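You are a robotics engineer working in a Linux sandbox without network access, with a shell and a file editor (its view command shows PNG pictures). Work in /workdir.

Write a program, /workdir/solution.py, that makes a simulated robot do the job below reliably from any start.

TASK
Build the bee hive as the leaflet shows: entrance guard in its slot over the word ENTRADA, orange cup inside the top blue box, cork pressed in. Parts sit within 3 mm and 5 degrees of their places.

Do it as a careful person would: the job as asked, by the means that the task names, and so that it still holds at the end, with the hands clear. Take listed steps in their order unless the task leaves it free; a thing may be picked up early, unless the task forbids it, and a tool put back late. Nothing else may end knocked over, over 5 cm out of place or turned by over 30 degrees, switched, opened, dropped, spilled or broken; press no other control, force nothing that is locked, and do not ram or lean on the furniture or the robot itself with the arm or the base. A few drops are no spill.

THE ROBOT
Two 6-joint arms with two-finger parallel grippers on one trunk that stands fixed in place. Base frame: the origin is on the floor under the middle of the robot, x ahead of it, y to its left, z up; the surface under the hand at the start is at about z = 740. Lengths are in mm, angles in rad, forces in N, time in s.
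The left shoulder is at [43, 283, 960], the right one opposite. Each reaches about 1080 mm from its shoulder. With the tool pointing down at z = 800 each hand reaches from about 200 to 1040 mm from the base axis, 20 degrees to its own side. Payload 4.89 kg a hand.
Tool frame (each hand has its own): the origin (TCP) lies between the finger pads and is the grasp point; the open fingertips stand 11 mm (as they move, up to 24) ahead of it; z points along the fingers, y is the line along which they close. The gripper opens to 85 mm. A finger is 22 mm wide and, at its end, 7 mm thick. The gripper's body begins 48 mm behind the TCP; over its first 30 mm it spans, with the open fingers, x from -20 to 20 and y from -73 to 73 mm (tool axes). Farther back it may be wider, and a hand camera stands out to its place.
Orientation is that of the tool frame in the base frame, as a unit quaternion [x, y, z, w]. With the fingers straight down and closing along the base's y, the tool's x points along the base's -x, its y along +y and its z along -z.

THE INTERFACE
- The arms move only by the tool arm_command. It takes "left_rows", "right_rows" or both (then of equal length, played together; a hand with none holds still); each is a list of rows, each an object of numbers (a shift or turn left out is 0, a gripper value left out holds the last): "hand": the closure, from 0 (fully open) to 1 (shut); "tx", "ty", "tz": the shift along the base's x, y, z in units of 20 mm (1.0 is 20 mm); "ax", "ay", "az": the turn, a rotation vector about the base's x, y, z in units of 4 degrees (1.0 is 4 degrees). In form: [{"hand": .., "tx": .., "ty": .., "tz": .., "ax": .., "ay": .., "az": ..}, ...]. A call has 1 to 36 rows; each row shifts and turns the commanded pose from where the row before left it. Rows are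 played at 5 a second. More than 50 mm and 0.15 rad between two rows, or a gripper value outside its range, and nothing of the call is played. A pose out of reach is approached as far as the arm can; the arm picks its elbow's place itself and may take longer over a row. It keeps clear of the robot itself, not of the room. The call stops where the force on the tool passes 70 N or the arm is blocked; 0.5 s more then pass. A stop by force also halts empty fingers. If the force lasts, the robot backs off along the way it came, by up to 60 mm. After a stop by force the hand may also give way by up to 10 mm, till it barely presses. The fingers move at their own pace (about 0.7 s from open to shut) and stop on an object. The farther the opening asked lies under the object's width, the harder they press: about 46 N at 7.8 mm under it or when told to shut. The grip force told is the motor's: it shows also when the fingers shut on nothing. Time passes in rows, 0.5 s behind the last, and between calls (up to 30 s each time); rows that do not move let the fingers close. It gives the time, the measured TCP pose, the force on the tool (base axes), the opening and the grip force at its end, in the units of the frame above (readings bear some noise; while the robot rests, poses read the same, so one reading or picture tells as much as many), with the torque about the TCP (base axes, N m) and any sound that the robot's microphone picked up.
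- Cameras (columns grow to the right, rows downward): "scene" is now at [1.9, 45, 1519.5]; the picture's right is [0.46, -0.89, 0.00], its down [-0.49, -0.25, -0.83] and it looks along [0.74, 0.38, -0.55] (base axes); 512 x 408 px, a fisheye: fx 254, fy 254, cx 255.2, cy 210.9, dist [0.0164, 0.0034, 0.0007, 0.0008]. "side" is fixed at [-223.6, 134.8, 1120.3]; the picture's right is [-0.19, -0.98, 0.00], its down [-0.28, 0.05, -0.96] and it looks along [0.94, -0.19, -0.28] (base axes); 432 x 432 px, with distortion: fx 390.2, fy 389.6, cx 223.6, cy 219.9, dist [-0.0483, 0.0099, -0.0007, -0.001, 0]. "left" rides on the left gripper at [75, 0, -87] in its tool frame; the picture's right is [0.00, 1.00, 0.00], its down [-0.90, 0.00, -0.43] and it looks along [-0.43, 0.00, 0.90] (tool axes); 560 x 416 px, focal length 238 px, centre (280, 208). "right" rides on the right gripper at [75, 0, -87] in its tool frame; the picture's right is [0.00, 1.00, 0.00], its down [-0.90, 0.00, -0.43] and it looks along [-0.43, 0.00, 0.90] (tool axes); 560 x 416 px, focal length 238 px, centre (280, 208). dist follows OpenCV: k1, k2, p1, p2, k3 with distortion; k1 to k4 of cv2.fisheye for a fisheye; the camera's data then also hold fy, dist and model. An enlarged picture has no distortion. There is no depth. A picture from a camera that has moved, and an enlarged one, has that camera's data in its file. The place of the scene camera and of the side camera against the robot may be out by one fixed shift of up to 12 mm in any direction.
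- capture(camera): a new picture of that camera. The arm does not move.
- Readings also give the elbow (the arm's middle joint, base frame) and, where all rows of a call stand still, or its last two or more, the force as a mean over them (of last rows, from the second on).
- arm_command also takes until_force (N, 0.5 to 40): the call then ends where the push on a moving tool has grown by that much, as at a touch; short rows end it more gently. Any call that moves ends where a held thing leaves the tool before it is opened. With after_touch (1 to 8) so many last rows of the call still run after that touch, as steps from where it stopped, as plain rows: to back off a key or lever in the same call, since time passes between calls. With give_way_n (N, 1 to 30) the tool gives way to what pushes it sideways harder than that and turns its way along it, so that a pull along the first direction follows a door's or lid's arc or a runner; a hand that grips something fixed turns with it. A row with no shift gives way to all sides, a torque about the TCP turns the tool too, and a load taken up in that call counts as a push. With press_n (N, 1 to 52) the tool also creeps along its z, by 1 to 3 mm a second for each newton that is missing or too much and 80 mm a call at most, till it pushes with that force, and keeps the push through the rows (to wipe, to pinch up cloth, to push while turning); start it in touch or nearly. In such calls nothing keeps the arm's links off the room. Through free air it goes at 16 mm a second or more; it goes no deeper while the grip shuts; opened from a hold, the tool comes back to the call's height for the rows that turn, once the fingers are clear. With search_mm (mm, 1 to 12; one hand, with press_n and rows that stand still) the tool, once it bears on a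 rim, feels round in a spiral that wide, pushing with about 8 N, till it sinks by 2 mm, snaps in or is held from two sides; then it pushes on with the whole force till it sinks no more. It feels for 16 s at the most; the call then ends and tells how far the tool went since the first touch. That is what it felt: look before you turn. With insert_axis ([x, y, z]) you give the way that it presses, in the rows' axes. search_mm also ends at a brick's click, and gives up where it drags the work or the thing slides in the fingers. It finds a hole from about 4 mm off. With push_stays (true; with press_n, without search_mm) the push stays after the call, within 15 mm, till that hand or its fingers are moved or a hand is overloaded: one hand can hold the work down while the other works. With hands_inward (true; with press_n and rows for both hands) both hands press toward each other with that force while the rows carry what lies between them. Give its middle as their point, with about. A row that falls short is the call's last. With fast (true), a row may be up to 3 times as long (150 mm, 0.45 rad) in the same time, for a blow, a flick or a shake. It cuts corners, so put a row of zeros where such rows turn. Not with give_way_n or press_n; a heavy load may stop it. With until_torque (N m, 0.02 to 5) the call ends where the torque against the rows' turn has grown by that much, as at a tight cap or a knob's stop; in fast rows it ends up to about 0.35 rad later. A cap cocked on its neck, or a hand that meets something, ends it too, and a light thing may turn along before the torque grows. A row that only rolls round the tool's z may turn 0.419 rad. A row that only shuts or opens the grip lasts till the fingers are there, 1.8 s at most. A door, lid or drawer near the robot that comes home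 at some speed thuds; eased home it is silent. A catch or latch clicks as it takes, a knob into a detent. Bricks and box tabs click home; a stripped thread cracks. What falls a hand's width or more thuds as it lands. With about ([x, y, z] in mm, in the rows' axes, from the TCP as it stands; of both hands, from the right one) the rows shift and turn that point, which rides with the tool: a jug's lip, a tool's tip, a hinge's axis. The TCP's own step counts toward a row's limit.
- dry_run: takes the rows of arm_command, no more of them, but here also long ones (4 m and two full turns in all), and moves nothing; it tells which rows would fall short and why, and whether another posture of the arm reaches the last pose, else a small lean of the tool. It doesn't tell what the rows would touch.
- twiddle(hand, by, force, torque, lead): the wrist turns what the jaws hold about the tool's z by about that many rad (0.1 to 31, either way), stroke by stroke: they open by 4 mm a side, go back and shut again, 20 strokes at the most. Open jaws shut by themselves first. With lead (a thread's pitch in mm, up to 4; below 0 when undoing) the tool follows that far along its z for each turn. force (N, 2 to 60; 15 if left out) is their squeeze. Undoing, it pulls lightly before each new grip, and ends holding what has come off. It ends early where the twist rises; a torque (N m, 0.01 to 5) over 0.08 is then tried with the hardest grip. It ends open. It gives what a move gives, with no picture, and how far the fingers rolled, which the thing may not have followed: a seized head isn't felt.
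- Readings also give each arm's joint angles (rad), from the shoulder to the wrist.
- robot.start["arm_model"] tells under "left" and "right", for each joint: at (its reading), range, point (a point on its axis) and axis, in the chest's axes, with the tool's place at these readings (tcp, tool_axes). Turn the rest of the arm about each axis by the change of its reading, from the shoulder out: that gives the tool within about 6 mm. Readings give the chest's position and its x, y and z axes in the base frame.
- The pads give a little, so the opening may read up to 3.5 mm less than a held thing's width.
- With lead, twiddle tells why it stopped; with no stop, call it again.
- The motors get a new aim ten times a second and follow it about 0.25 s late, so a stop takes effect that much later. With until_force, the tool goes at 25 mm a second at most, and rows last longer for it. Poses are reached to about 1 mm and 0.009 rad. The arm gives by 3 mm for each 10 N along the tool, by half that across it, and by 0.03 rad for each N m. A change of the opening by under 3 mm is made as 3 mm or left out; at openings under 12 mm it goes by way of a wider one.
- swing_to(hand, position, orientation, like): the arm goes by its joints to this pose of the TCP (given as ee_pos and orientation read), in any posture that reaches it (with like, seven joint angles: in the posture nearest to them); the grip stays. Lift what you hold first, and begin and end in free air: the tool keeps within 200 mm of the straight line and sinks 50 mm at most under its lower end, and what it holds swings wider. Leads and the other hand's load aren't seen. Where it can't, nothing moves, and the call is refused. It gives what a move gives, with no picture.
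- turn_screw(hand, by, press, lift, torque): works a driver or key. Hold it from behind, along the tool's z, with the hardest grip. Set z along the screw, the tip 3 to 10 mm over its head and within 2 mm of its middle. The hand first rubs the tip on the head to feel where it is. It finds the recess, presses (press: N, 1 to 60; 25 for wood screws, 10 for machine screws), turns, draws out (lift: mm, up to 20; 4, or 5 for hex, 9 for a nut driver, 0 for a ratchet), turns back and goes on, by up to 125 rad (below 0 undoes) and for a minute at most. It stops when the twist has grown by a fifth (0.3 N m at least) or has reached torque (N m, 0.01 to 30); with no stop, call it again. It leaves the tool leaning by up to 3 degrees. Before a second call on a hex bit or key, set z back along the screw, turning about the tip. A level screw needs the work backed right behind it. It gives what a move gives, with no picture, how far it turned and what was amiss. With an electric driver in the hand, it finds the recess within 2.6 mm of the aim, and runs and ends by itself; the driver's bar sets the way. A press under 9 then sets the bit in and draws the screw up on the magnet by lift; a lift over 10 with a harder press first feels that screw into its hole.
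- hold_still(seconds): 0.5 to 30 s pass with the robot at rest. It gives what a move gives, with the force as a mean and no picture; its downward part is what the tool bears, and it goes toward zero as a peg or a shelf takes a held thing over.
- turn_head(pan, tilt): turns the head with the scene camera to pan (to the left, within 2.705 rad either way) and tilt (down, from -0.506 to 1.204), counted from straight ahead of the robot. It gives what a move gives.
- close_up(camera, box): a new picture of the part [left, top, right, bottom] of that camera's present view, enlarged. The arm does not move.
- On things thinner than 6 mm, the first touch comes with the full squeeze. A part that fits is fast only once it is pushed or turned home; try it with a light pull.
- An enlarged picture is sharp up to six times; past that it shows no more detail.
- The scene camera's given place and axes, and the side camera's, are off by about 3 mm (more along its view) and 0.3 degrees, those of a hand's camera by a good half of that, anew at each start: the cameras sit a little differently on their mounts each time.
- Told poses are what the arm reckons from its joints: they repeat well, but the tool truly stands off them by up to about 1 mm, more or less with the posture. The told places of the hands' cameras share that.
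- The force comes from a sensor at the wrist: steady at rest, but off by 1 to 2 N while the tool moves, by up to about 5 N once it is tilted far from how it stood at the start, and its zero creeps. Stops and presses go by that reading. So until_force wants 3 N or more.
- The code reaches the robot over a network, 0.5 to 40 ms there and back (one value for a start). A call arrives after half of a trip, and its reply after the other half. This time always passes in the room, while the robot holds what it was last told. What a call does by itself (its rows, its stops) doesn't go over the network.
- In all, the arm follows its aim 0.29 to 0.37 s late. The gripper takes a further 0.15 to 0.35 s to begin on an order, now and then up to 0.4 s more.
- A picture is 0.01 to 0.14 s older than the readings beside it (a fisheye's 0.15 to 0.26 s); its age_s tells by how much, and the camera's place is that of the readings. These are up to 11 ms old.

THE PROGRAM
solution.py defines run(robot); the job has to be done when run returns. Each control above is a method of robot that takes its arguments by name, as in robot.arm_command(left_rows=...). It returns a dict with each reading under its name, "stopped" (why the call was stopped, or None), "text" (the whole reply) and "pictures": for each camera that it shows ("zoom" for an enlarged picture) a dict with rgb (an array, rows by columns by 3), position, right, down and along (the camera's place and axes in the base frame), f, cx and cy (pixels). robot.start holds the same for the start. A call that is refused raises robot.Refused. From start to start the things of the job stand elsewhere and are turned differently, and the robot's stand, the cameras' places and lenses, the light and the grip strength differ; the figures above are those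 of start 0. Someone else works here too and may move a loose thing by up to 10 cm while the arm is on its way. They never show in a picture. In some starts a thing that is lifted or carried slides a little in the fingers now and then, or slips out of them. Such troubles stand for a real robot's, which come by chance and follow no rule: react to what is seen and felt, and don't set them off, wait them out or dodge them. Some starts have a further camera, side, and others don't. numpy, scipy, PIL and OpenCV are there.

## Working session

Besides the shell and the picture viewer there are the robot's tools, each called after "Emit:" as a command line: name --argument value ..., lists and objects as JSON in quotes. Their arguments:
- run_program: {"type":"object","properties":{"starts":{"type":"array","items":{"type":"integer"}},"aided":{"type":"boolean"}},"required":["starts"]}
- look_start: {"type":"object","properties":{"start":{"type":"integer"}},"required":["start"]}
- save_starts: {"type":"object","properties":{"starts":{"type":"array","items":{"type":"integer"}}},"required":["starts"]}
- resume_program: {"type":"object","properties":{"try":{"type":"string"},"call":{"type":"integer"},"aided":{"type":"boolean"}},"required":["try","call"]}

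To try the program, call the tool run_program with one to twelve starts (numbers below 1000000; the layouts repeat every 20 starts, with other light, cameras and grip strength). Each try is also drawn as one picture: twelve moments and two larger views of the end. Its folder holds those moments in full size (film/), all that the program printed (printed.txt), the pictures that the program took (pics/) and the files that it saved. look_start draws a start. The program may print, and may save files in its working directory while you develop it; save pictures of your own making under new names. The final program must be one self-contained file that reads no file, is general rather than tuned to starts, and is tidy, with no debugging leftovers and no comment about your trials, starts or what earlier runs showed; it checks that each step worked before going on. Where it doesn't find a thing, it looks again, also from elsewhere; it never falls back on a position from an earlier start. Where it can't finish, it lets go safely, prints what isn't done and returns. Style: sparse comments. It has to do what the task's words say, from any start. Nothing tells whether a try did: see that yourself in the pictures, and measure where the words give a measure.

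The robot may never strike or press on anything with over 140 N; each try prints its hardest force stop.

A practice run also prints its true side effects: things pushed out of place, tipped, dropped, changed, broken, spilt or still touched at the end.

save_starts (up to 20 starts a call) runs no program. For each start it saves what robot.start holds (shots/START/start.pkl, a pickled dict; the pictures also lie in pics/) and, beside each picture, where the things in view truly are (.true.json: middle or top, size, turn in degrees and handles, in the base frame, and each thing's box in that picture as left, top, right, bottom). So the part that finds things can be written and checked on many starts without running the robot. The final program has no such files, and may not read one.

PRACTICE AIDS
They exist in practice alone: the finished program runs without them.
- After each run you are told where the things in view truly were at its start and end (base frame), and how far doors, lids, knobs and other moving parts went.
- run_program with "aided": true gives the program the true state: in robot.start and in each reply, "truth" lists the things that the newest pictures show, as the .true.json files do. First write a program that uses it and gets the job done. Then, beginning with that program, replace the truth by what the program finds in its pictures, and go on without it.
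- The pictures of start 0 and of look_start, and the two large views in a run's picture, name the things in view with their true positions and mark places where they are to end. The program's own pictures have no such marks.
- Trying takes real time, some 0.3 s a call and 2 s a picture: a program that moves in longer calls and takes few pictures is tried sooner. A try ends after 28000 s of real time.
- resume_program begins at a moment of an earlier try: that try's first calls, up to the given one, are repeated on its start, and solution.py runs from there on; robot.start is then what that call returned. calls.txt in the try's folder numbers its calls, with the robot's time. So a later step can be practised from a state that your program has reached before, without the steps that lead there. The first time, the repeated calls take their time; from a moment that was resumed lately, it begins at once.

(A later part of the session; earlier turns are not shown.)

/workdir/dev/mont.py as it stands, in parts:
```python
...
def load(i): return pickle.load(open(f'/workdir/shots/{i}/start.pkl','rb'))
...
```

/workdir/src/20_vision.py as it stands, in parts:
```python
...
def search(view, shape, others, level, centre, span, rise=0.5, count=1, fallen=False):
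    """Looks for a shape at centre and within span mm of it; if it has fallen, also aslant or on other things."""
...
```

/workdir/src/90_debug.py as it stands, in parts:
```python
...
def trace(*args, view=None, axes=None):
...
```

View /workdir/runs/024_start1006/film.png

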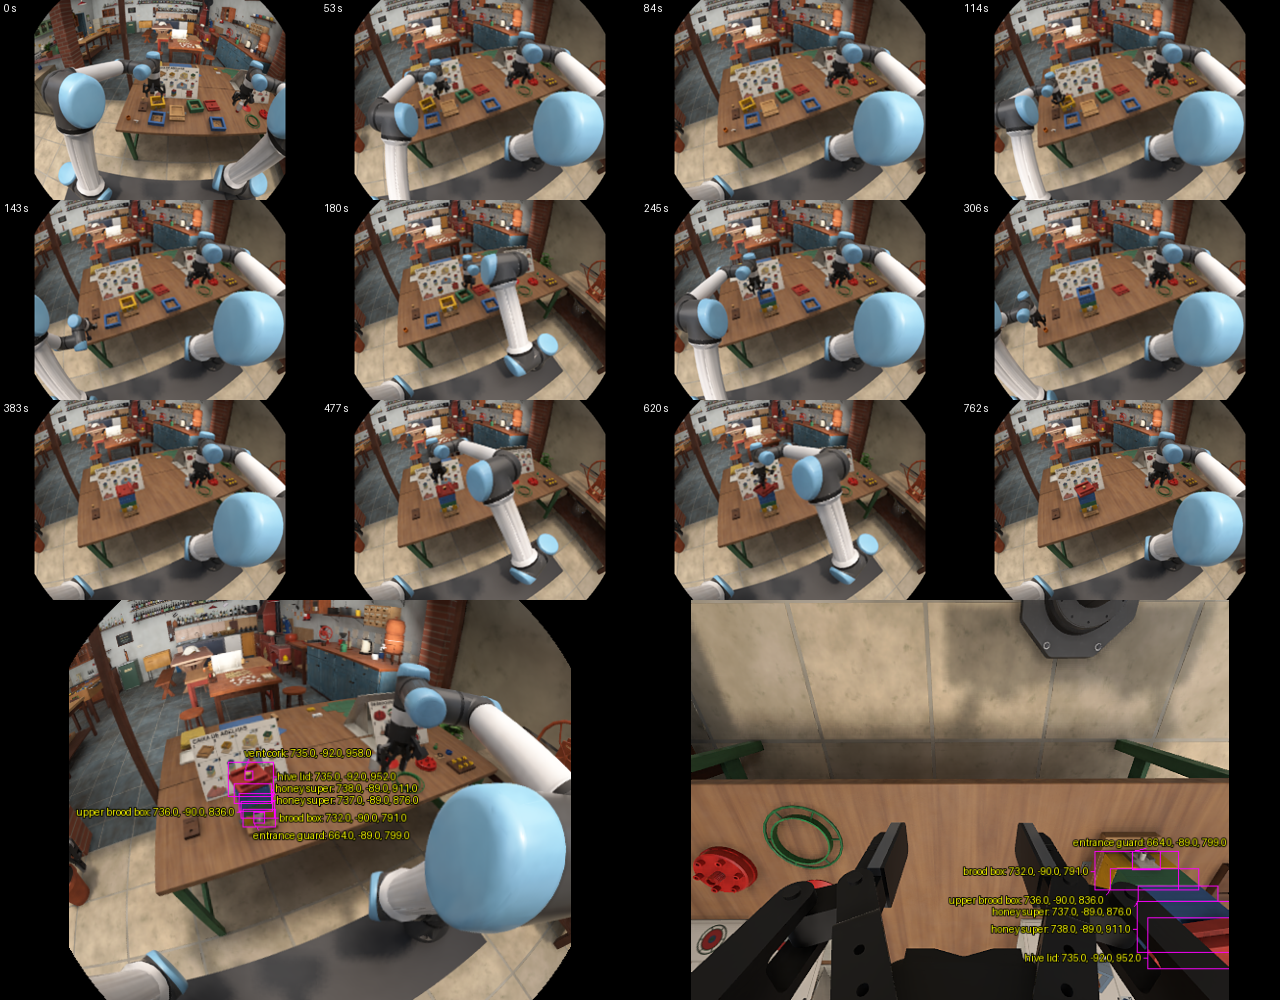

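```bash
cd /workdir && cat > dev/calls.py <<'EOF'
# calls.py RUN a b : the calls of a run with their replies
import sys,glob,pickle,numpy as np
log=pickle.load(open(glob.glob('/workdir/runs/'+sys.argv[1]+'*')[0]+'/log.pkl','rb'))
for i in range(int(sys.argv[2]),int(sys.argv[3])+1):
    n,k,r=log[i]
    if n!='arm_command': print(i,n); continue
    h='left' if 'left_rows' in k else 'right'; rows=k[h+'_rows']
    tot=np.array([[x.get(a,0) for a in ('tx','ty','tz')] for x in rows]).sum(0)*20
    print(i,h,len(rows),tot.round(1),rows[0].get('hand',''),{a:b for a,b in k.items() if 'rows' not in a},'t',r['time'],r[h+'_ee_pos'],r[h+'_ft_force'],r[h+'_wrist_torque'],'gap',r[h+'_finger_gap'],r.get('heard'),(r['stopped'] or '')[:int(sys.argv[4]) if len(sys.argv)>4 else 60])
EOF
python3 dev/calls.py 024_start1006 216 232 400; echo; python3 dev/calls.py 024_start1005 255 269
```

```text
216 left 1 [-0.2  0.2 -1.6]  {} t 416.7 [733.6, -88.6, 988.7] [0.2, -0.4, -0.2] [0.05, 0.01, 0.0] gap 23.8 None 
217 left 14 [  0.9  -0.4 -17.9]  {'until_force': 6.0} t 419.0 [734.7, -89.1, 981.8] [0.3, -0.2, -0.1] [0.01, 0.04, 0.0] gap 23.8 None stopped in row 9 (left hand): the force on the tool changed by as much as was asked; the commanded pose now lies on the row's line, as far along as the tool got
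218 left 12 [0. 0. 0.]  {'press_n': 25, 'insert_axis': [0, 0, -1]} t 422.0 [734.7, -89.1, 970.9] [0.3, -0.1, 24.6] [0.06, -0.05, 0.01] gap 23.8 snap 
219 left 3 [0 0 0] 0.5411764705882354 {} t 424.5 [734.7, -89.1, 971.0] [-0.2, -0.2, 0.5] [0.03, -0.03, 0.01] gap 39.6 None 
220 left 5 [ 0.   0.  36.6]  {} t 426.2 [733.9, -88.9, 993.3] [0.1, 0.1, -0.3] [-0.03, 0.01, -0.01] gap 39.6 None 
221 left 1 [ 0.  0. 25.]  {} t 427.2 [733.9, -88.7, 1018.0] [-0.4, 0.0, 0.1] [-0.02, -0.05, 0.0] gap 39.6 None 
222 left 1 [ 1.  -0.5  0.5]  {} t 428.1 [735.1, -89.5, 1019.1] [-0.1, -0.4, -0.4] [0.05, -0.03, -0.01] gap 39.6 None 
223 left 3 [0 0 0] 1.0 {} t 429.9 [735.2, -89.4, 1019.0] [-0.3, -0.3, 0.2] [0.02, -0.05, -0.01] gap 0.0 None 
224 left 6 [ -0.3   0.2 -20.5]  {'until_force': 6} t 431.8 [735.1, -89.4, 998.1] [0.0, -0.6, 0.2] [0.09, 0.01, 0.01] gap 0.0 None 
225 left 9 [ -0.2   0.2 -11.6]  {'until_force': 4} t 434.2 [734.8, -89.4, 988.8] [-0.6, 0.1, 3.7] [0.03, -0.03, 0.01] gap 0.0 None 
226 left 10 [0. 0. 0.]  {'press_n': 20, 'push_stays': True} t 436.9 [734.8, -89.4, 988.6] [-1.3, 0.9, 18.9] [0.05, 0.07, -0.03] gap 0.0 None 
227 left 10 [0. 0. 0.]  {'press_n': 36, 'push_stays': True} t 439.5 [734.7, -89.4, 988.3] [-1.8, 1.6, 35.8] [0.04, 0.11, -0.02] gap 0.0 None 
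228 left 10 [0. 0. 0.]  {'press_n': 46, 'push_stays': True} t 442.2 [735.2, -89.4, 988.4] [-2.4, 2.0, 46.0] [0.1, 0.16, -0.03] gap 0.0 None 
229 left 10 [0. 0. 0.]  {'press_n': 52, 'push_stays': True} t 444.8 [735.2, -89.5, 988.4] [-2.6, 2.2, 50.8] [0.13, 0.2, -0.02] gap 0.0 None 
230 left 8 [-0.3  0.3 37.1]  {} t 445.9 [735.5, -90.1, 988.8] [-1.0, -2.0, 6.8] [0.08, 0.02, 0.0] gap 0.0 None stopped in row 4 (left hand): the force on the tool passed its limit at 70 N (the readings are from after the stop); the commanded pose is now the measured one
231 left 3 [0 0 0] 0.2941176470588235 {} t 448.2 [735.7, -90.3, 988.1] [-0.1, 0.1, -0.4] [-0.02, -0.02, 0.01] gap 60.1 None 
232 close_up

255 left 3 [0 0 0] 0.5411764705882354 {} t 460.4 [786.0, 10.6, 971.0] [-0.4, -0.3, 0.1] [0.05, -0.07, 0.0] gap 39.0 None 
256 left 5 [ 0.   0.  36.1]  {} t 462.0 [785.2, 11.1, 993.3] [-0.1, -0.6, 0.0] [0.09, -0.02, -0.02] gap 39.0 None 
257 left 1 [ 0.  0. 25.]  {} t 463.0 [785.2, 11.1, 1018.3] [0.5, -0.5, 0.1] [0.09, 0.06, -0.02] gap 39.0 None 
258 left 1 [ 0.5 -0.3 -0.3]  {} t 463.9 [785.5, 10.8, 1018.5] [0.0, 0.6, 0.9] [-0.07, -0.02, -0.02] gap 39.0 None 
259 left 3 [0 0 0] 1.0 {} t 465.8 [785.9, 10.8, 1018.2] [0.1, -0.5, 0.9] [0.08, 0.0, -0.02] gap 0.0 None 
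260 left 6 [ -0.2  -0.  -20.2]  {'until_force': 6} t 467.6 [785.7, 10.5, 998.6] [-0.2, -0.2, 0.3] [0.04, -0.03, 0.01] gap 0.0 None 
261 left 10 [  0.    0.3 -12.6]  {'until_force': 4} t 470.0 [785.5, 10.5, 990.1] [0.5, -0.4, 1.3] [0.07, 0.09, 0.01] gap 0.0 None stopped in row 9 (left hand): the force on the tool changed 
262 left 10 [0. 0. 0.]  {'press_n': 20, 'push_stays': True} t 472.6 [785.4, 10.5, 989.6] [-0.3, -0.1, 20.3] [0.13, 0.14, 0.01] gap 0.0 None 
263 left 10 [0. 0. 0.]  {'press_n': 36, 'push_stays': True} t 475.2 [785.0, 10.7, 988.5] [-3.3, -0.4, 37.0] [0.13, 0.24, 0.01] gap 0.0 snap 
264 left 10 [0. 0. 0.]  {'press_n': 46, 'push_stays': True} t 477.9 [785.1, 10.7, 988.4] [-3.1, -0.2, 45.7] [0.15, 0.3, 0.01] gap 0.0 None 
265 left 10 [0. 0. 0.]  {'press_n': 52, 'push_stays': True} t 480.5 [785.2, 10.6, 988.3] [-3.0, 1.8, 51.0] [0.2, 0.29, 0.0] gap 0.0 None 
266 left 8 [ 0.5  0.2 36.7]  {} t 482.7 [786.7, 11.3, 995.3] [0.2, -0.2, -0.7] [0.03, 0.01, -0.02] gap 0.0 None 
267 left 3 [0 0 0] 0.2941176470588235 {} t 484.7 [786.6, 11.3, 995.3] [0.1, -0.2, -0.5] [0.04, -0.01, -0.02] gap 60.2 None 
268 close_up
269 left 1 [ 0.  0. 25.]  {} t 485.9 [787.0, 11.0, 1020.2] [0.3, -0.1, 0.1] [0.02, 0.04, -0.01] gap 60.2 None 
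```

```bash
cd /workdir && cat > dev/snaps.py <<'EOF'
import sys,glob,pickle,os,numpy as np
for d in sorted(glob.glob('/workdir/runs/0[12]*')):
    if not os.path.exists(d+'/log.pkl') or d.split('/')[-1][:3]<'014': continue
    log=pickle.load(open(d+'/log.pkl','rb')); out=[]
    for i,(n,k,r) in enumerate(log):
        if n!='arm_command': continue
        h='left' if 'left_rows' in k else 'right'
        if k.get('press_n',0)>=20:
            out.append(f"{k['press_n']}{'*' if r.get('heard') and 'snap' in str(r['heard']) else ''}:{r[h+'_ee_pos'][2]-(970 if k['press_n']==25 else 988):.1f}/{r[h+'_ft_force'][2]:.0f}")
        elif r.get('heard') and 'thud' not in str(r['heard']): out.append(f"[{i} {r['heard']}]")
    print(d.split('/')[-1][:13],' '.join(out[:12]))
EOF
python3 dev/snaps.py
```

```text
014_start45 
014_start47 25:3.5/25 50*:0.1/50
014_start48 25*:1.9/25 50:0.8/51
014_start49 
014_start50 25:1.5/26 50*:1.6/5 52:1.0/52
014_start51 
018_start53 25:2.1/24 20:1.3/19 36*:0.1/36 46:0.1/45 52:0.0/52
018_start56 25:3.6/25 20:1.8/19 36:1.5/36 46*:0.5/47 52:0.4/51
018_start57 25*:3.9/25 20:0.8/20 36:0.7/36 46:0.3/46 52:0.2/52
018_start59 25:3.4/24 20:1.8/20 36:1.6/35 46*:0.5/46 52:0.5/53
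019_start45 25:1.2/25 20:2.1/20 36*:0.9/36 46:0.8/46 52:0.7/53
019_start49 25:1.2/25 20:1.6/20 36*:0.7/34 46:0.6/45 52:0.6/52
019_start51 25:3.4/25 20:1.2/19 36*:-0.3/36 46:-0.4/46 52:-0.4/51
019_start52 25:0.9/25 20*:0.6/20 36:0.4/37 46:0.3/46 52:0.2/52
019_start54 25:4.7/22 20:0.9/20 36*:-0.3/36 46:-0.4/45 52:-0.5/52
019_start55 25:1.4/26 20:2.5/21 36*:1.0/36 46:0.9/45 52:1.0/53
019_start58 25:4.3/24 20:2.2/20 36*:0.9/34 46:0.8/47 52:0.8/52
020_start60 
020_start61 25:0.7/26 20:1.4/20 36*:0.4/36 46:0.3/46 52:0.2/51
020_start62 
020_start63 
020_start64 25*:1.3/25 20:1.2/20 36:1.0/36 46:0.6/47 52:0.6/52
020_start66 
021_start65 25*:1.7/26 20:1.5/21 36:1.2/37 46:1.1/46 52:1.1/53
021_start67 
021_start68 
021_start70 25:1.2/24 20:2.1/20 36*:0.8/36 46:0.9/45 52:0.8/52
022_start67 25:0.5/26 20*:0.1/21 36:-0.1/35 46:-0.2/47 52:-0.2/52
022_start68 
022_start72 25:1.6/24 20:2.1/20 36*:1.0/36 46:0.9/46 52:0.8/52
022_start79 25:4.1/25 20:2.1/19 36*:0.7/35 46:0.6/46 52:0.5/51
023_start60 25:5.4/25 20:2.3/20 36*:0.9/36 46:0.8/46 52:0.7/52
023_start62 25*:1.6/26 20:1.3/20 36:1.1/36 46:1.3/46 52:1.2/53
023_start64 
023_start66 
023_start73 25:4.8/26 20:2.0/20 36:1.4/37 46*:0.6/46 52:0.5/51
024_start1000 25*:1.3/24 20:1.2/20 36:1.0/36 46:1.0/46 52:0.9/51
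024_start1001 25:3.1/26 20:1.1/20 36*:-0.3/35 46:-0.4/48 52:-0.4/52
024_start1002 25:4.5/24 20:1.7/19 36*:0.4/36 46:0.3/46 52:0.2/53
024_start1003 25*:2.7/24 20:0.8/19 36:0.6/35 46:0.5/46 52:0.5/53
024_start1004 25*:2.8/25 20:0.6/20 36:0.5/36 46:0.1/47 52:0.0/52
024_start1005 25:1.5/24 20:1.6/20 36*:0.5/37 46:0.4/46 52:0.3/51
024_start1006 25*:0.9/25 20:0.6/19 36:0.3/36 46:0.4/46 52:0.4/51 25:9.2/23 20:7.5/20 36:7.3/37 46:7.2/45 52:7.2/52 20:7.6/19 36:7.4/36
```

```bash
cd /workdir && grep -E "camera|fixed|held|lower|check" runs/024_start1004/trace.txt | cut -c1-175 | sed -n 1,48p; head -c 900 shots/4/pics/000_left.true.json
```

```text
c16 26s camera left [-1.18, 1.05, -0.78] [0.06, -0.15, -0.04] [835.14, -139.36, 739.95, -89.9] cost 5.06
c25 27s camera right [-0.68, -0.77, -1.72] [0.03, 0.03, 0.03] [835.95, -140.73, 739.93, -89.96] cost 4.49
c39 33s #19 held guard [[763.9, 235.0, 760.0] yaw 57.6 tilt 38.7 e0.98 c0.74 s0.97 m35] d[-0.2, 0.4, 0.4] w[-0.0, 0.9, 0.0]
c43 33s #21 held guard [[770.7, 200.0, 813.6] yaw -29.9 tilt 37.3 e0.93 c0.80 s0.97 m31] d[-0.0, -0.0, 0.0] w[-0.2, -0.7, -0.2]
c45 33s lower [0.01, 0.18, -1.41] [0.4, -0.5, 0.7] [0.07, 0.04, 0.0]
c57 35s #33 fixed base [[834.9, -139.5, 739.9] yaw -89.9 tilt 0.2 e0.90 c0.71 s0.90 m59] d[-1.1, 1.3, -0.1] w[-0.1, -0.1, 0.1]
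c66 35s #37 held yellow box [[915.6, 35.6, 758.6] yaw -90.1 tilt 0.1 e0.95 c1.00 s0.84 m74 r25] d[-0.3, 0.2, 0.5] w[-0.5, 0.2, -0.2]
c71 35s #38 held yellow box [[835.7, -139.7, 776.3] yaw -89.6 tilt 0.5 e0.92 c0.99 s0.84 m72 r22] d[-0.0, -0.0, -0.0] w[-0.1, -0.0, -0.0]
c73 35s lower [0.14, 0.08, 0.47] [0.6, 0.5, 0.6] [-0.03, 0.15, 0.01]
c76 35s #39 check yellow box [[834.9, -139.2, 764.2] yaw -89.9 tilt 0.2 e0.94 c0.99 s0.94 m90 r23] d[-0.1, 0.1, 0.4] w[0.1, 0.1, -0.0]
c79 36s #40 fixed yellow box [[835.6, -139.9, 764.1] yaw -90.1 tilt 0.1 e0.94 c0.83 s1.00 m81 r7] d[0.6, -0.7, -0.1] w[0.0, -0.0, -0.2]
c89 39s #46 held guard [[773.6, 201.0, 759.8] yaw -30.2 tilt 37.5 e0.85 c0.79 s0.98 m31] d[-0.6, -0.3, 0.6] w[-0.1, 0.3, -0.3]
c94 39s #47 held guard [[771.1, -140.0, 822.1] yaw -89.9 tilt 0.3 e0.85 c0.82 s0.98 m29] d[0.1, 0.0, 0.1] w[-0.1, -0.0, -0.0]
c94 39s #48 fixed yellow box [[835.8, -140.1, 764.0] yaw -89.9 tilt 0.1 e0.83 c0.77 s0.48 m33 r11] d[0.2, -0.1, -0.1] w[-0.0, -0.1, 0.1]
c99 39s #49 check guard [[771.0, -140.9, 776.9] yaw -90.3 tilt 1.9 e0.90 c0.82 s0.76 m27] d[0.7, -0.9, 1.0] w[1.8, -0.1, -0.4]
c109 39s #54 held green box [[908.5, -283.8, 758.3] yaw 167.3 tilt 0.2 e0.89 c0.99 s0.79 m52] d[0.2, -0.6, 0.2] w[0.2, -0.0, 0.3]
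c113 39s #55 held green box [[835.5, -140.0, 822.6] yaw 89.9 tilt 0.0 e0.88 c0.97 s0.79 m51] d[-0.1, 0.0, 0.0] w[-0.1, 0.1, -0.0]
c115 40s lower [0.8, -0.84, -0.33] [-0.4, -0.2, -0.1] [0.08, -0.13, 0.06]
c118 40s #56 check green box [[837.2, -140.9, 808.9] yaw 90.4 tilt 0.3 e0.91 c0.98 s0.83 m61] d[0.7, 0.9, -0.0] w[0.3, 0.1, -179.6]
c128 40s #59 held blue box [[734.1, -284.0, 759.3] yaw 71.5 tilt 0.5 e0.92 c0.97 s0.77 m63] d[-0.0, -0.2, 0.2] w[-0.5, -0.0, -0.1]
c133 40s #60 held blue box [[835.9, -140.7, 867.1] yaw 89.9 tilt 0.1 e0.91 c0.98 s0.77 m58] d[0.1, 0.0, 0.0] w[0.2, 0.0, -0.0]
c135 40s lower [0.86, -0.25, -0.58] [0.2, -0.1, -0.7] [0.04, -0.09, -0.02]
c138 41s #61 check blue box [[837.3, -140.5, 853.9] yaw 90.1 tilt 0.4 e0.93 c0.99 s0.88 m75] d[-0.1, 0.8, -0.0] w[-0.6, 0.3, -179.9]
c148 41s #65 held blue box [[718.0, -2.0, 759.0] yaw 10.0 tilt 0.3 e0.92 c0.98 s0.78 m60] d[-0.4, -0.5, 0.2] w[0.3, 0.0, -0.4]
c154 41s #66 held blue box [[837.4, -142.4, 901.3] yaw 89.9 tilt 0.2 e0.86 c0.99 s0.78 m50] d[0.0, -0.0, 0.1] w[-0.2, -0.1, 0.1]
c156 41s lower [0.27, 0.7, -0.47] [0.5, -0.7, 0.5] [0.09, 0.04, 0.01]
c159 41s #67 check blue box [[837.6, -141.3, 888.9] yaw 90.0 tilt 0.4 e0.92 c0.99 s0.86 m70] d[0.7, 0.9, 0.0] w[0.3, -0.6, 179.9]
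c210 44s #83 held cup [[709.4, 148.7, 759.1] yaw 2.5 tilt 0.4 e0.83 c0.81 s0.93 m26] d[-0.4, -0.4, 0.2] w[-0.0, -0.0, -0.0]
c215 45s #84 held cup [[837.0, -141.9, 906.8] yaw 14.7 tilt 0.2 e0.91 c0.76 s0.93 m34] d[0.2, -0.0, -0.5] w[0.0, -0.1, -0.0]
c215 45s #85 fixed blue box [[837.2, -141.7, 889.3] yaw 90.0 tilt 0.2 e0.87 c0.99 s0.53 m38] d[-0.5, -0.4, 0.4] w[0.1, -0.1, 0.0]
c217 45s lower [0.41, -0.34, 2.25] [0.0, 0.2, -0.1] [-0.04, -0.03, -0.01]
c220 45s #86 held cup [[837.3, -142.6, 907.0] yaw 15.1 tilt 0.6 e0.90 c0.74 s0.93 m32] d[-0.0, 0.0, 0.1] w[-0.1, -0.2, -0.0]
c220 45s #87 fixed blue box [[837.2, -141.9, 889.2] yaw 90.0 tilt 0.3 e0.87 c1.00 s0.54 m39] d[-0.0, -0.2, -0.1] w[0.1, -0.1, -0.0]
c222 45s lower [0.85, 0.31, 0.18] [0.5, 0.0, 1.0] [0.02, 0.05, 0.0]
c225 45s #88 check cup [[838.1, -142.7, 894.5] yaw 15.0 tilt 0.2 e0.96 c0.92 s0.87 m38] d[0.8, 1.0, 0.3] w[-0.2, 0.3, 105.0]
c235 45s #91 held lid [[947.6, -481.4, 758.9] yaw 154.0 tilt 0.3 e0.90 c0.89 s0.87 m46] d[0.2, -0.5, -0.0] w[0.0, 0.1, -0.3]
c240 46s #92 held lid [[836.4, -141.9, 936.1] yaw -90.0 tilt 0.3 e0.87 c0.92 s0.87 m42] d[0.0, 0.0, 0.1] w[0.1, 0.0, -0.0]
c242 46s lower [-0.04, -0.09, 0.38] [0.6, -0.3, 1.0] [0.03, -0.07, -0.02]
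c245 46s #93 check lid [[835.9, -141.4, 924.7] yaw -90.1 tilt 0.3 e0.92 c0.93 s0.95 m58] d[0.1, -0.3, 0.6] w[-0.1, 0.0, -0.1]
c256 47s #97 held cork [[662.2, -167.9, 759.4] yaw -0.1 tilt 0.9 e0.85 c0.07 s0.96 m-99] d[-0.6, -0.5, 0.6] w[-1.0, -0.0, -0.0]
c261 48s #98 held cork [[836.4, -142.2, 952.3] yaw 14.8 tilt 0.1 e0.88 c0.16 s0.96 m-99] d[0.2, -0.0, -0.1] w[-0.1, 0.2, -0.0]
c261 48s #99 fixed lid [[835.9, -141.6, 924.5] yaw -90.1 tilt 0.1 e0.84 c0.94 s0.63 m31] d[-0.0, -0.3, -0.3] w[0.0, -0.1, 0.0]
c263 48s lower [0.87, -0.07, -0.01] [0.3, -0.7, 1.5] [0.07, 0.04, 0.0]
c271 48s lower [0.38, 0.17, -1.09] [-1.2, -0.3, 3.9] [0.04, -0.07, -0.03]
c278 48s #100 check cork [[837.2, -141.6, 937.5] yaw 14.9 tilt 0.8 e0.81 c0.91 s0.83 m17] d[-0.0, 1.2, 0.0] w[0.7, -0.5, 105.0]
{"time_s": 0.0, "things": [{"name": "entrance guard", "centre": [781.0, 224.0, 753.0], "size": [40.0, 20.0, 44.0], "yaw": 58.0, "tilt": 38, "foot_top_z": [730.0, 777.0], "box": [372, 224, 395, 259]}, {"name": "brood box", "centre": [912.0, 35.0, 766.0], "size": [124.0, 132.0, 52.0], "yaw": -91.0, "tilt": 0, "foot_top_z": [740.0, 792.0], "box": [224, 272, 301, 346]}, {"name": "upper brood box", "centre": [907.0, -283.0, 766.0], "size": [124.0, 124.0, 52.0], "yaw": 167.0, "tilt": 0, "foot_top_z": [740.0, 792.0], "box": [27, 266, 126, 330]}, {"name": "honey super", "centre": [717.0, -1.0, 761.0], "size": [124.0, 124.0, 42.0], "yaw": 10.0, "tilt": 0, "foot_top_z": [740.0, 782.0], "box": [175, 158, 285, 257]}, {"name": "honey super", "centre": [734.0, -284.0, 761.0], "size": [124.0, 124.0, 42.0], "yaw": -109.0, "tilt": 0, "foot_top_z": [740.0, 782.0], "box": [0, 165, 98, 269]}, {"name": "feed
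```

```bash
cd /workdir && cat > dev/truths.py <<'EOF'
# true end places (yellow middle, green, blue, top blue, cup, lid) and the base's middle
T={
'022_start67':((785,10),[(782,9),(786,10),(787,10),(787,10),(787,10),(787,10)]),
'022_start68':((735,10),[(732,10),(736,10),(736,10),(735,10),(735,10),(736,11)]),
'022_start72':((735,-40),[(731,-40),(735,-41),(735,-41),(736,-41),(735,-40),(735,-40)]),
'022_start79':((785,-140),[(782,-141),(786,-141),(786,-141),(787,-142),(787,-141),(787,-141)]),
'023_start62':((785,10),[(782,10),(786,11),(786,10),(786,10),(786,9),(786,10)]),
'023_start64':((835,-140),[(831,-139),(835,-139),(835,-140),(835,-139),(835,-139),None]),
'023_start73':((735,-40),[(732,-40),(736,-40),(737,-39),(737,-39),(737,-40),(737,-40)]),
'024_start1001':((785,-40),[(781,-40),(785,-40),(786,-41),(786,-40),(785,-41),(785,-40)]),
'024_start1002':((785,10),[(781,11),(786,10),(786,10),(786,10),(785,10),(786,10)]),
'024_start1003':((835,60),[(831,59),(834,59),(834,58),(835,59),(835,59),(834,60)]),
'024_start1004':((835,-140),[(831,-140),(836,-141),(836,-141),(836,-142),(838,-142),(836,-141)]),
'024_start1005':((785,10),[(781,10),(785,10),(785,10),(785,10),(785,11),(786,11)]),
}
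EOF
cat > dev/acc.py <<'EOF'
import re,numpy as np,sys
exec(open('/workdir/dev/truths.py').read())
E=[];M=[];TT=[];L=[];CAL=[]
for run,(b,tr) in T.items():
    if len(sys.argv)>1 and not run.startswith(sys.argv[1]): continue
    cal={};hand=None;ch=[];low=None
    for l in open(f'/workdir/runs/{run}/trace.txt'):
        m=re.search(r'camera (\w+) \[.*?\] \[.*?\] (\[.*?\])',l)
        if m: cal[m[1]]=np.array(eval(m[2])[:2])
        m=re.search(r' plan .* \[(left|right)',l)
        if m: hand=m[1]
        m=re.search(r' lower (\[.*?\])',l)
        if m: low=eval(m[1])
        m=re.search(r'check (yellow|green|blue|cup|lid).*? \[(\[.*?\])',l)
        if m: ch.append((hand,np.array(eval(m[2])[:2]),low))
    print(run,'cal',{k[0]:(v-b).round(1).tolist() for k,v in cal.items()}); CAL+=[v-b for v in cal.values()]
    out=[]
    for k,((h,p,low),t) in enumerate(zip(ch,tr)):
        if t is None: continue
        t=np.array(t,float)+(k==0)*np.array([4,0])-b; m=p-cal[h]
        out.append(f'{h[0]} m{m.round(1).tolist()} t{t.astype(int).tolist()}'); M.append(m); TT.append(t); L.append(low[:2])
    print('    ',' | '.join(out))
M,TT,L,CAL=map(np.array,(M,TT,L,CAL))
print('true mean',TT.mean(0).round(2),'sd',TT.std(0).round(2),'meas mean',M.mean(0).round(2),'sd',M.std(0).round(2),'diff mean',(TT-M).mean(0).round(2),'sd',(TT-M).std(0).round(2),'lower',L.mean(0).round(2),L.std(0).round(2),'cal',CAL.mean(0).round(2),CAL.std(0).round(2))
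EOF
python3 dev/acc.py
```

```text
022_start67 cal {'l': [0.1, -0.5], 'r': [-0.2, -0.9]}
     l m[-0.1, -0.1] t[1, -1] | r m[1.5, 0.0] t[1, 0] | r m[1.6, 0.2] t[2, 0] | l m[0.9, -0.4] t[2, 0] | l m[0.6, -0.3] t[2, 0] | r m[1.1, 0.9] t[2, 0]
022_start68 cal {'l': [-0.3, -0.4], 'r': [1.2, 0.3]}
     l m[0.0, -0.2] t[1, 0] | r m[1.2, 0.1] t[1, 0] | r m[1.2, 0.3] t[1, 0] | l m[0.2, -0.2] t[0, 0] | r m[-0.4, -0.4] t[0, 0] | r m[-0.2, 0.8] t[1, 1]
022_start72 cal {'l': [-0.3, -0.1], 'r': [0.0, -1.4]}
     l m[0.3, -0.5] t[0, 0] | r m[0.2, -0.3] t[0, -1] | r m[-0.4, -0.1] t[0, -1] | l m[-0.1, -0.9] t[1, -1] | l m[-0.7, -0.1] t[0, 0] | r m[-0.8, -0.2] t[0, 0]
022_start79 cal {'l': [-0.3, -0.9], 'r': [0.8, -1.1]}
     r m[0.5, -0.1] t[1, -1] | r m[0.9, -0.8] t[1, -1] | r m[0.6, -0.5] t[1, -1] | r m[1.0, -1.7] t[2, -2] | l m[1.2, -1.8] t[2, -1] | r m[0.2, -1.1] t[2, -1]
023_start62 cal {'l': [0.4, 0.8], 'r': [1.0, -0.8]}
     l m[-0.2, -0.1] t[1, 0] | r m[0.9, 1.5] t[1, 1] | l m[-0.1, 0.2] t[1, 0] | r m[0.1, 0.4] t[1, 0] | l m[-0.4, -0.5] t[1, -1] | r m[0.2, -0.1] t[1, 0]
023_start64 cal {'l': [0.5, -0.1], 'r': [0.8, 0.7]}
     l m[-0.5, 0.5] t[0, 1] | r m[-0.5, 0.8] t[0, 1] | r m[0.2, 0.0] t[0, 0] | r m[-0.1, 0.2] t[0, 1] | r m[-0.1, 0.3] t[0, 1]
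023_start73 cal {'l': [0.4, 0.3], 'r': [0.6, -0.0]}
     l m[-0.2, -0.7] t[1, 0] | r m[1.0, 0.1] t[1, 0] | l m[1.6, 0.3] t[2, 1] | r m[1.0, 1.1] t[2, 1] | r m[0.6, -0.4] t[2, 0] | r m[0.5, 0.3] t[2, 0]
024_start1001 cal {'l': [-0.0, 0.2], 'r': [0.8, 0.0]}
     l m[0.2, 0.1] t[0, 0] | r m[0.1, -0.3] t[0, 0] | l m[0.4, -0.9] t[1, -1] | r m[0.2, 0.3] t[1, 0] | r m[-0.1, -1.0] t[0, -1] | r m[-0.3, -0.1] t[0, 0]
024_start1002 cal {'l': [-0.1, 0.1], 'r': [0.2, -0.7]}
     l m[0.4, 0.4] t[0, 1] | r m[0.5, 0.3] t[1, 0] | l m[0.3, -0.2] t[1, 0] | r m[0.1, -0.2] t[1, 0] | l m[-0.8, 0.2] t[0, 0] | r m[-0.6, 0.2] t[1, 0]
024_start1003 cal {'l': [0.4, -0.5], 'r': [-1.3, -0.2]}
     l m[-0.1, -0.7] t[0, -1] | r m[-0.8, -0.4] t[-1, -1] | r m[-1.0, -0.7] t[-1, -2] | l m[-1.0, -0.6] t[0, -1] | l m[-0.5, -0.8] t[0, -1] | r m[-1.0, -0.1] t[-1, 0]
024_start1004 cal {'l': [0.1, 0.6], 'r': [1.0, -0.7]}
     l m[-0.2, 0.2] t[0, 0] | r m[1.2, -0.2] t[1, -1] | r m[1.3, 0.2] t[1, -1] | r m[1.6, -0.6] t[1, -2] | r m[2.1, -2.0] t[3, -2] | r m[-0.1, -0.7] t[1, -1]
024_start1005 cal {'l': [0.1, -0.2], 'r': [1.0, 0.2]}
     l m[0.2, 0.3] t[0, 0] | r m[0.7, 1.1] t[0, 0] | r m[-1.0, -0.9] t[0, 0] | l m[-0.2, 0.2] t[0, 0] | l m[-0.8, 0.6] t[0, 1] | r m[0.1, -0.1] t[1, 1]
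true mean [ 0.72 -0.23] sd [0.83 0.77] meas mean [ 0.23 -0.13] sd [0.73 0.63] diff mean [ 0.49 -0.1 ] sd [0.59 0.53] lower [0.13 0.01] [0.37 0.35] cal [ 0.28 -0.22] [0.56 0.58]
```

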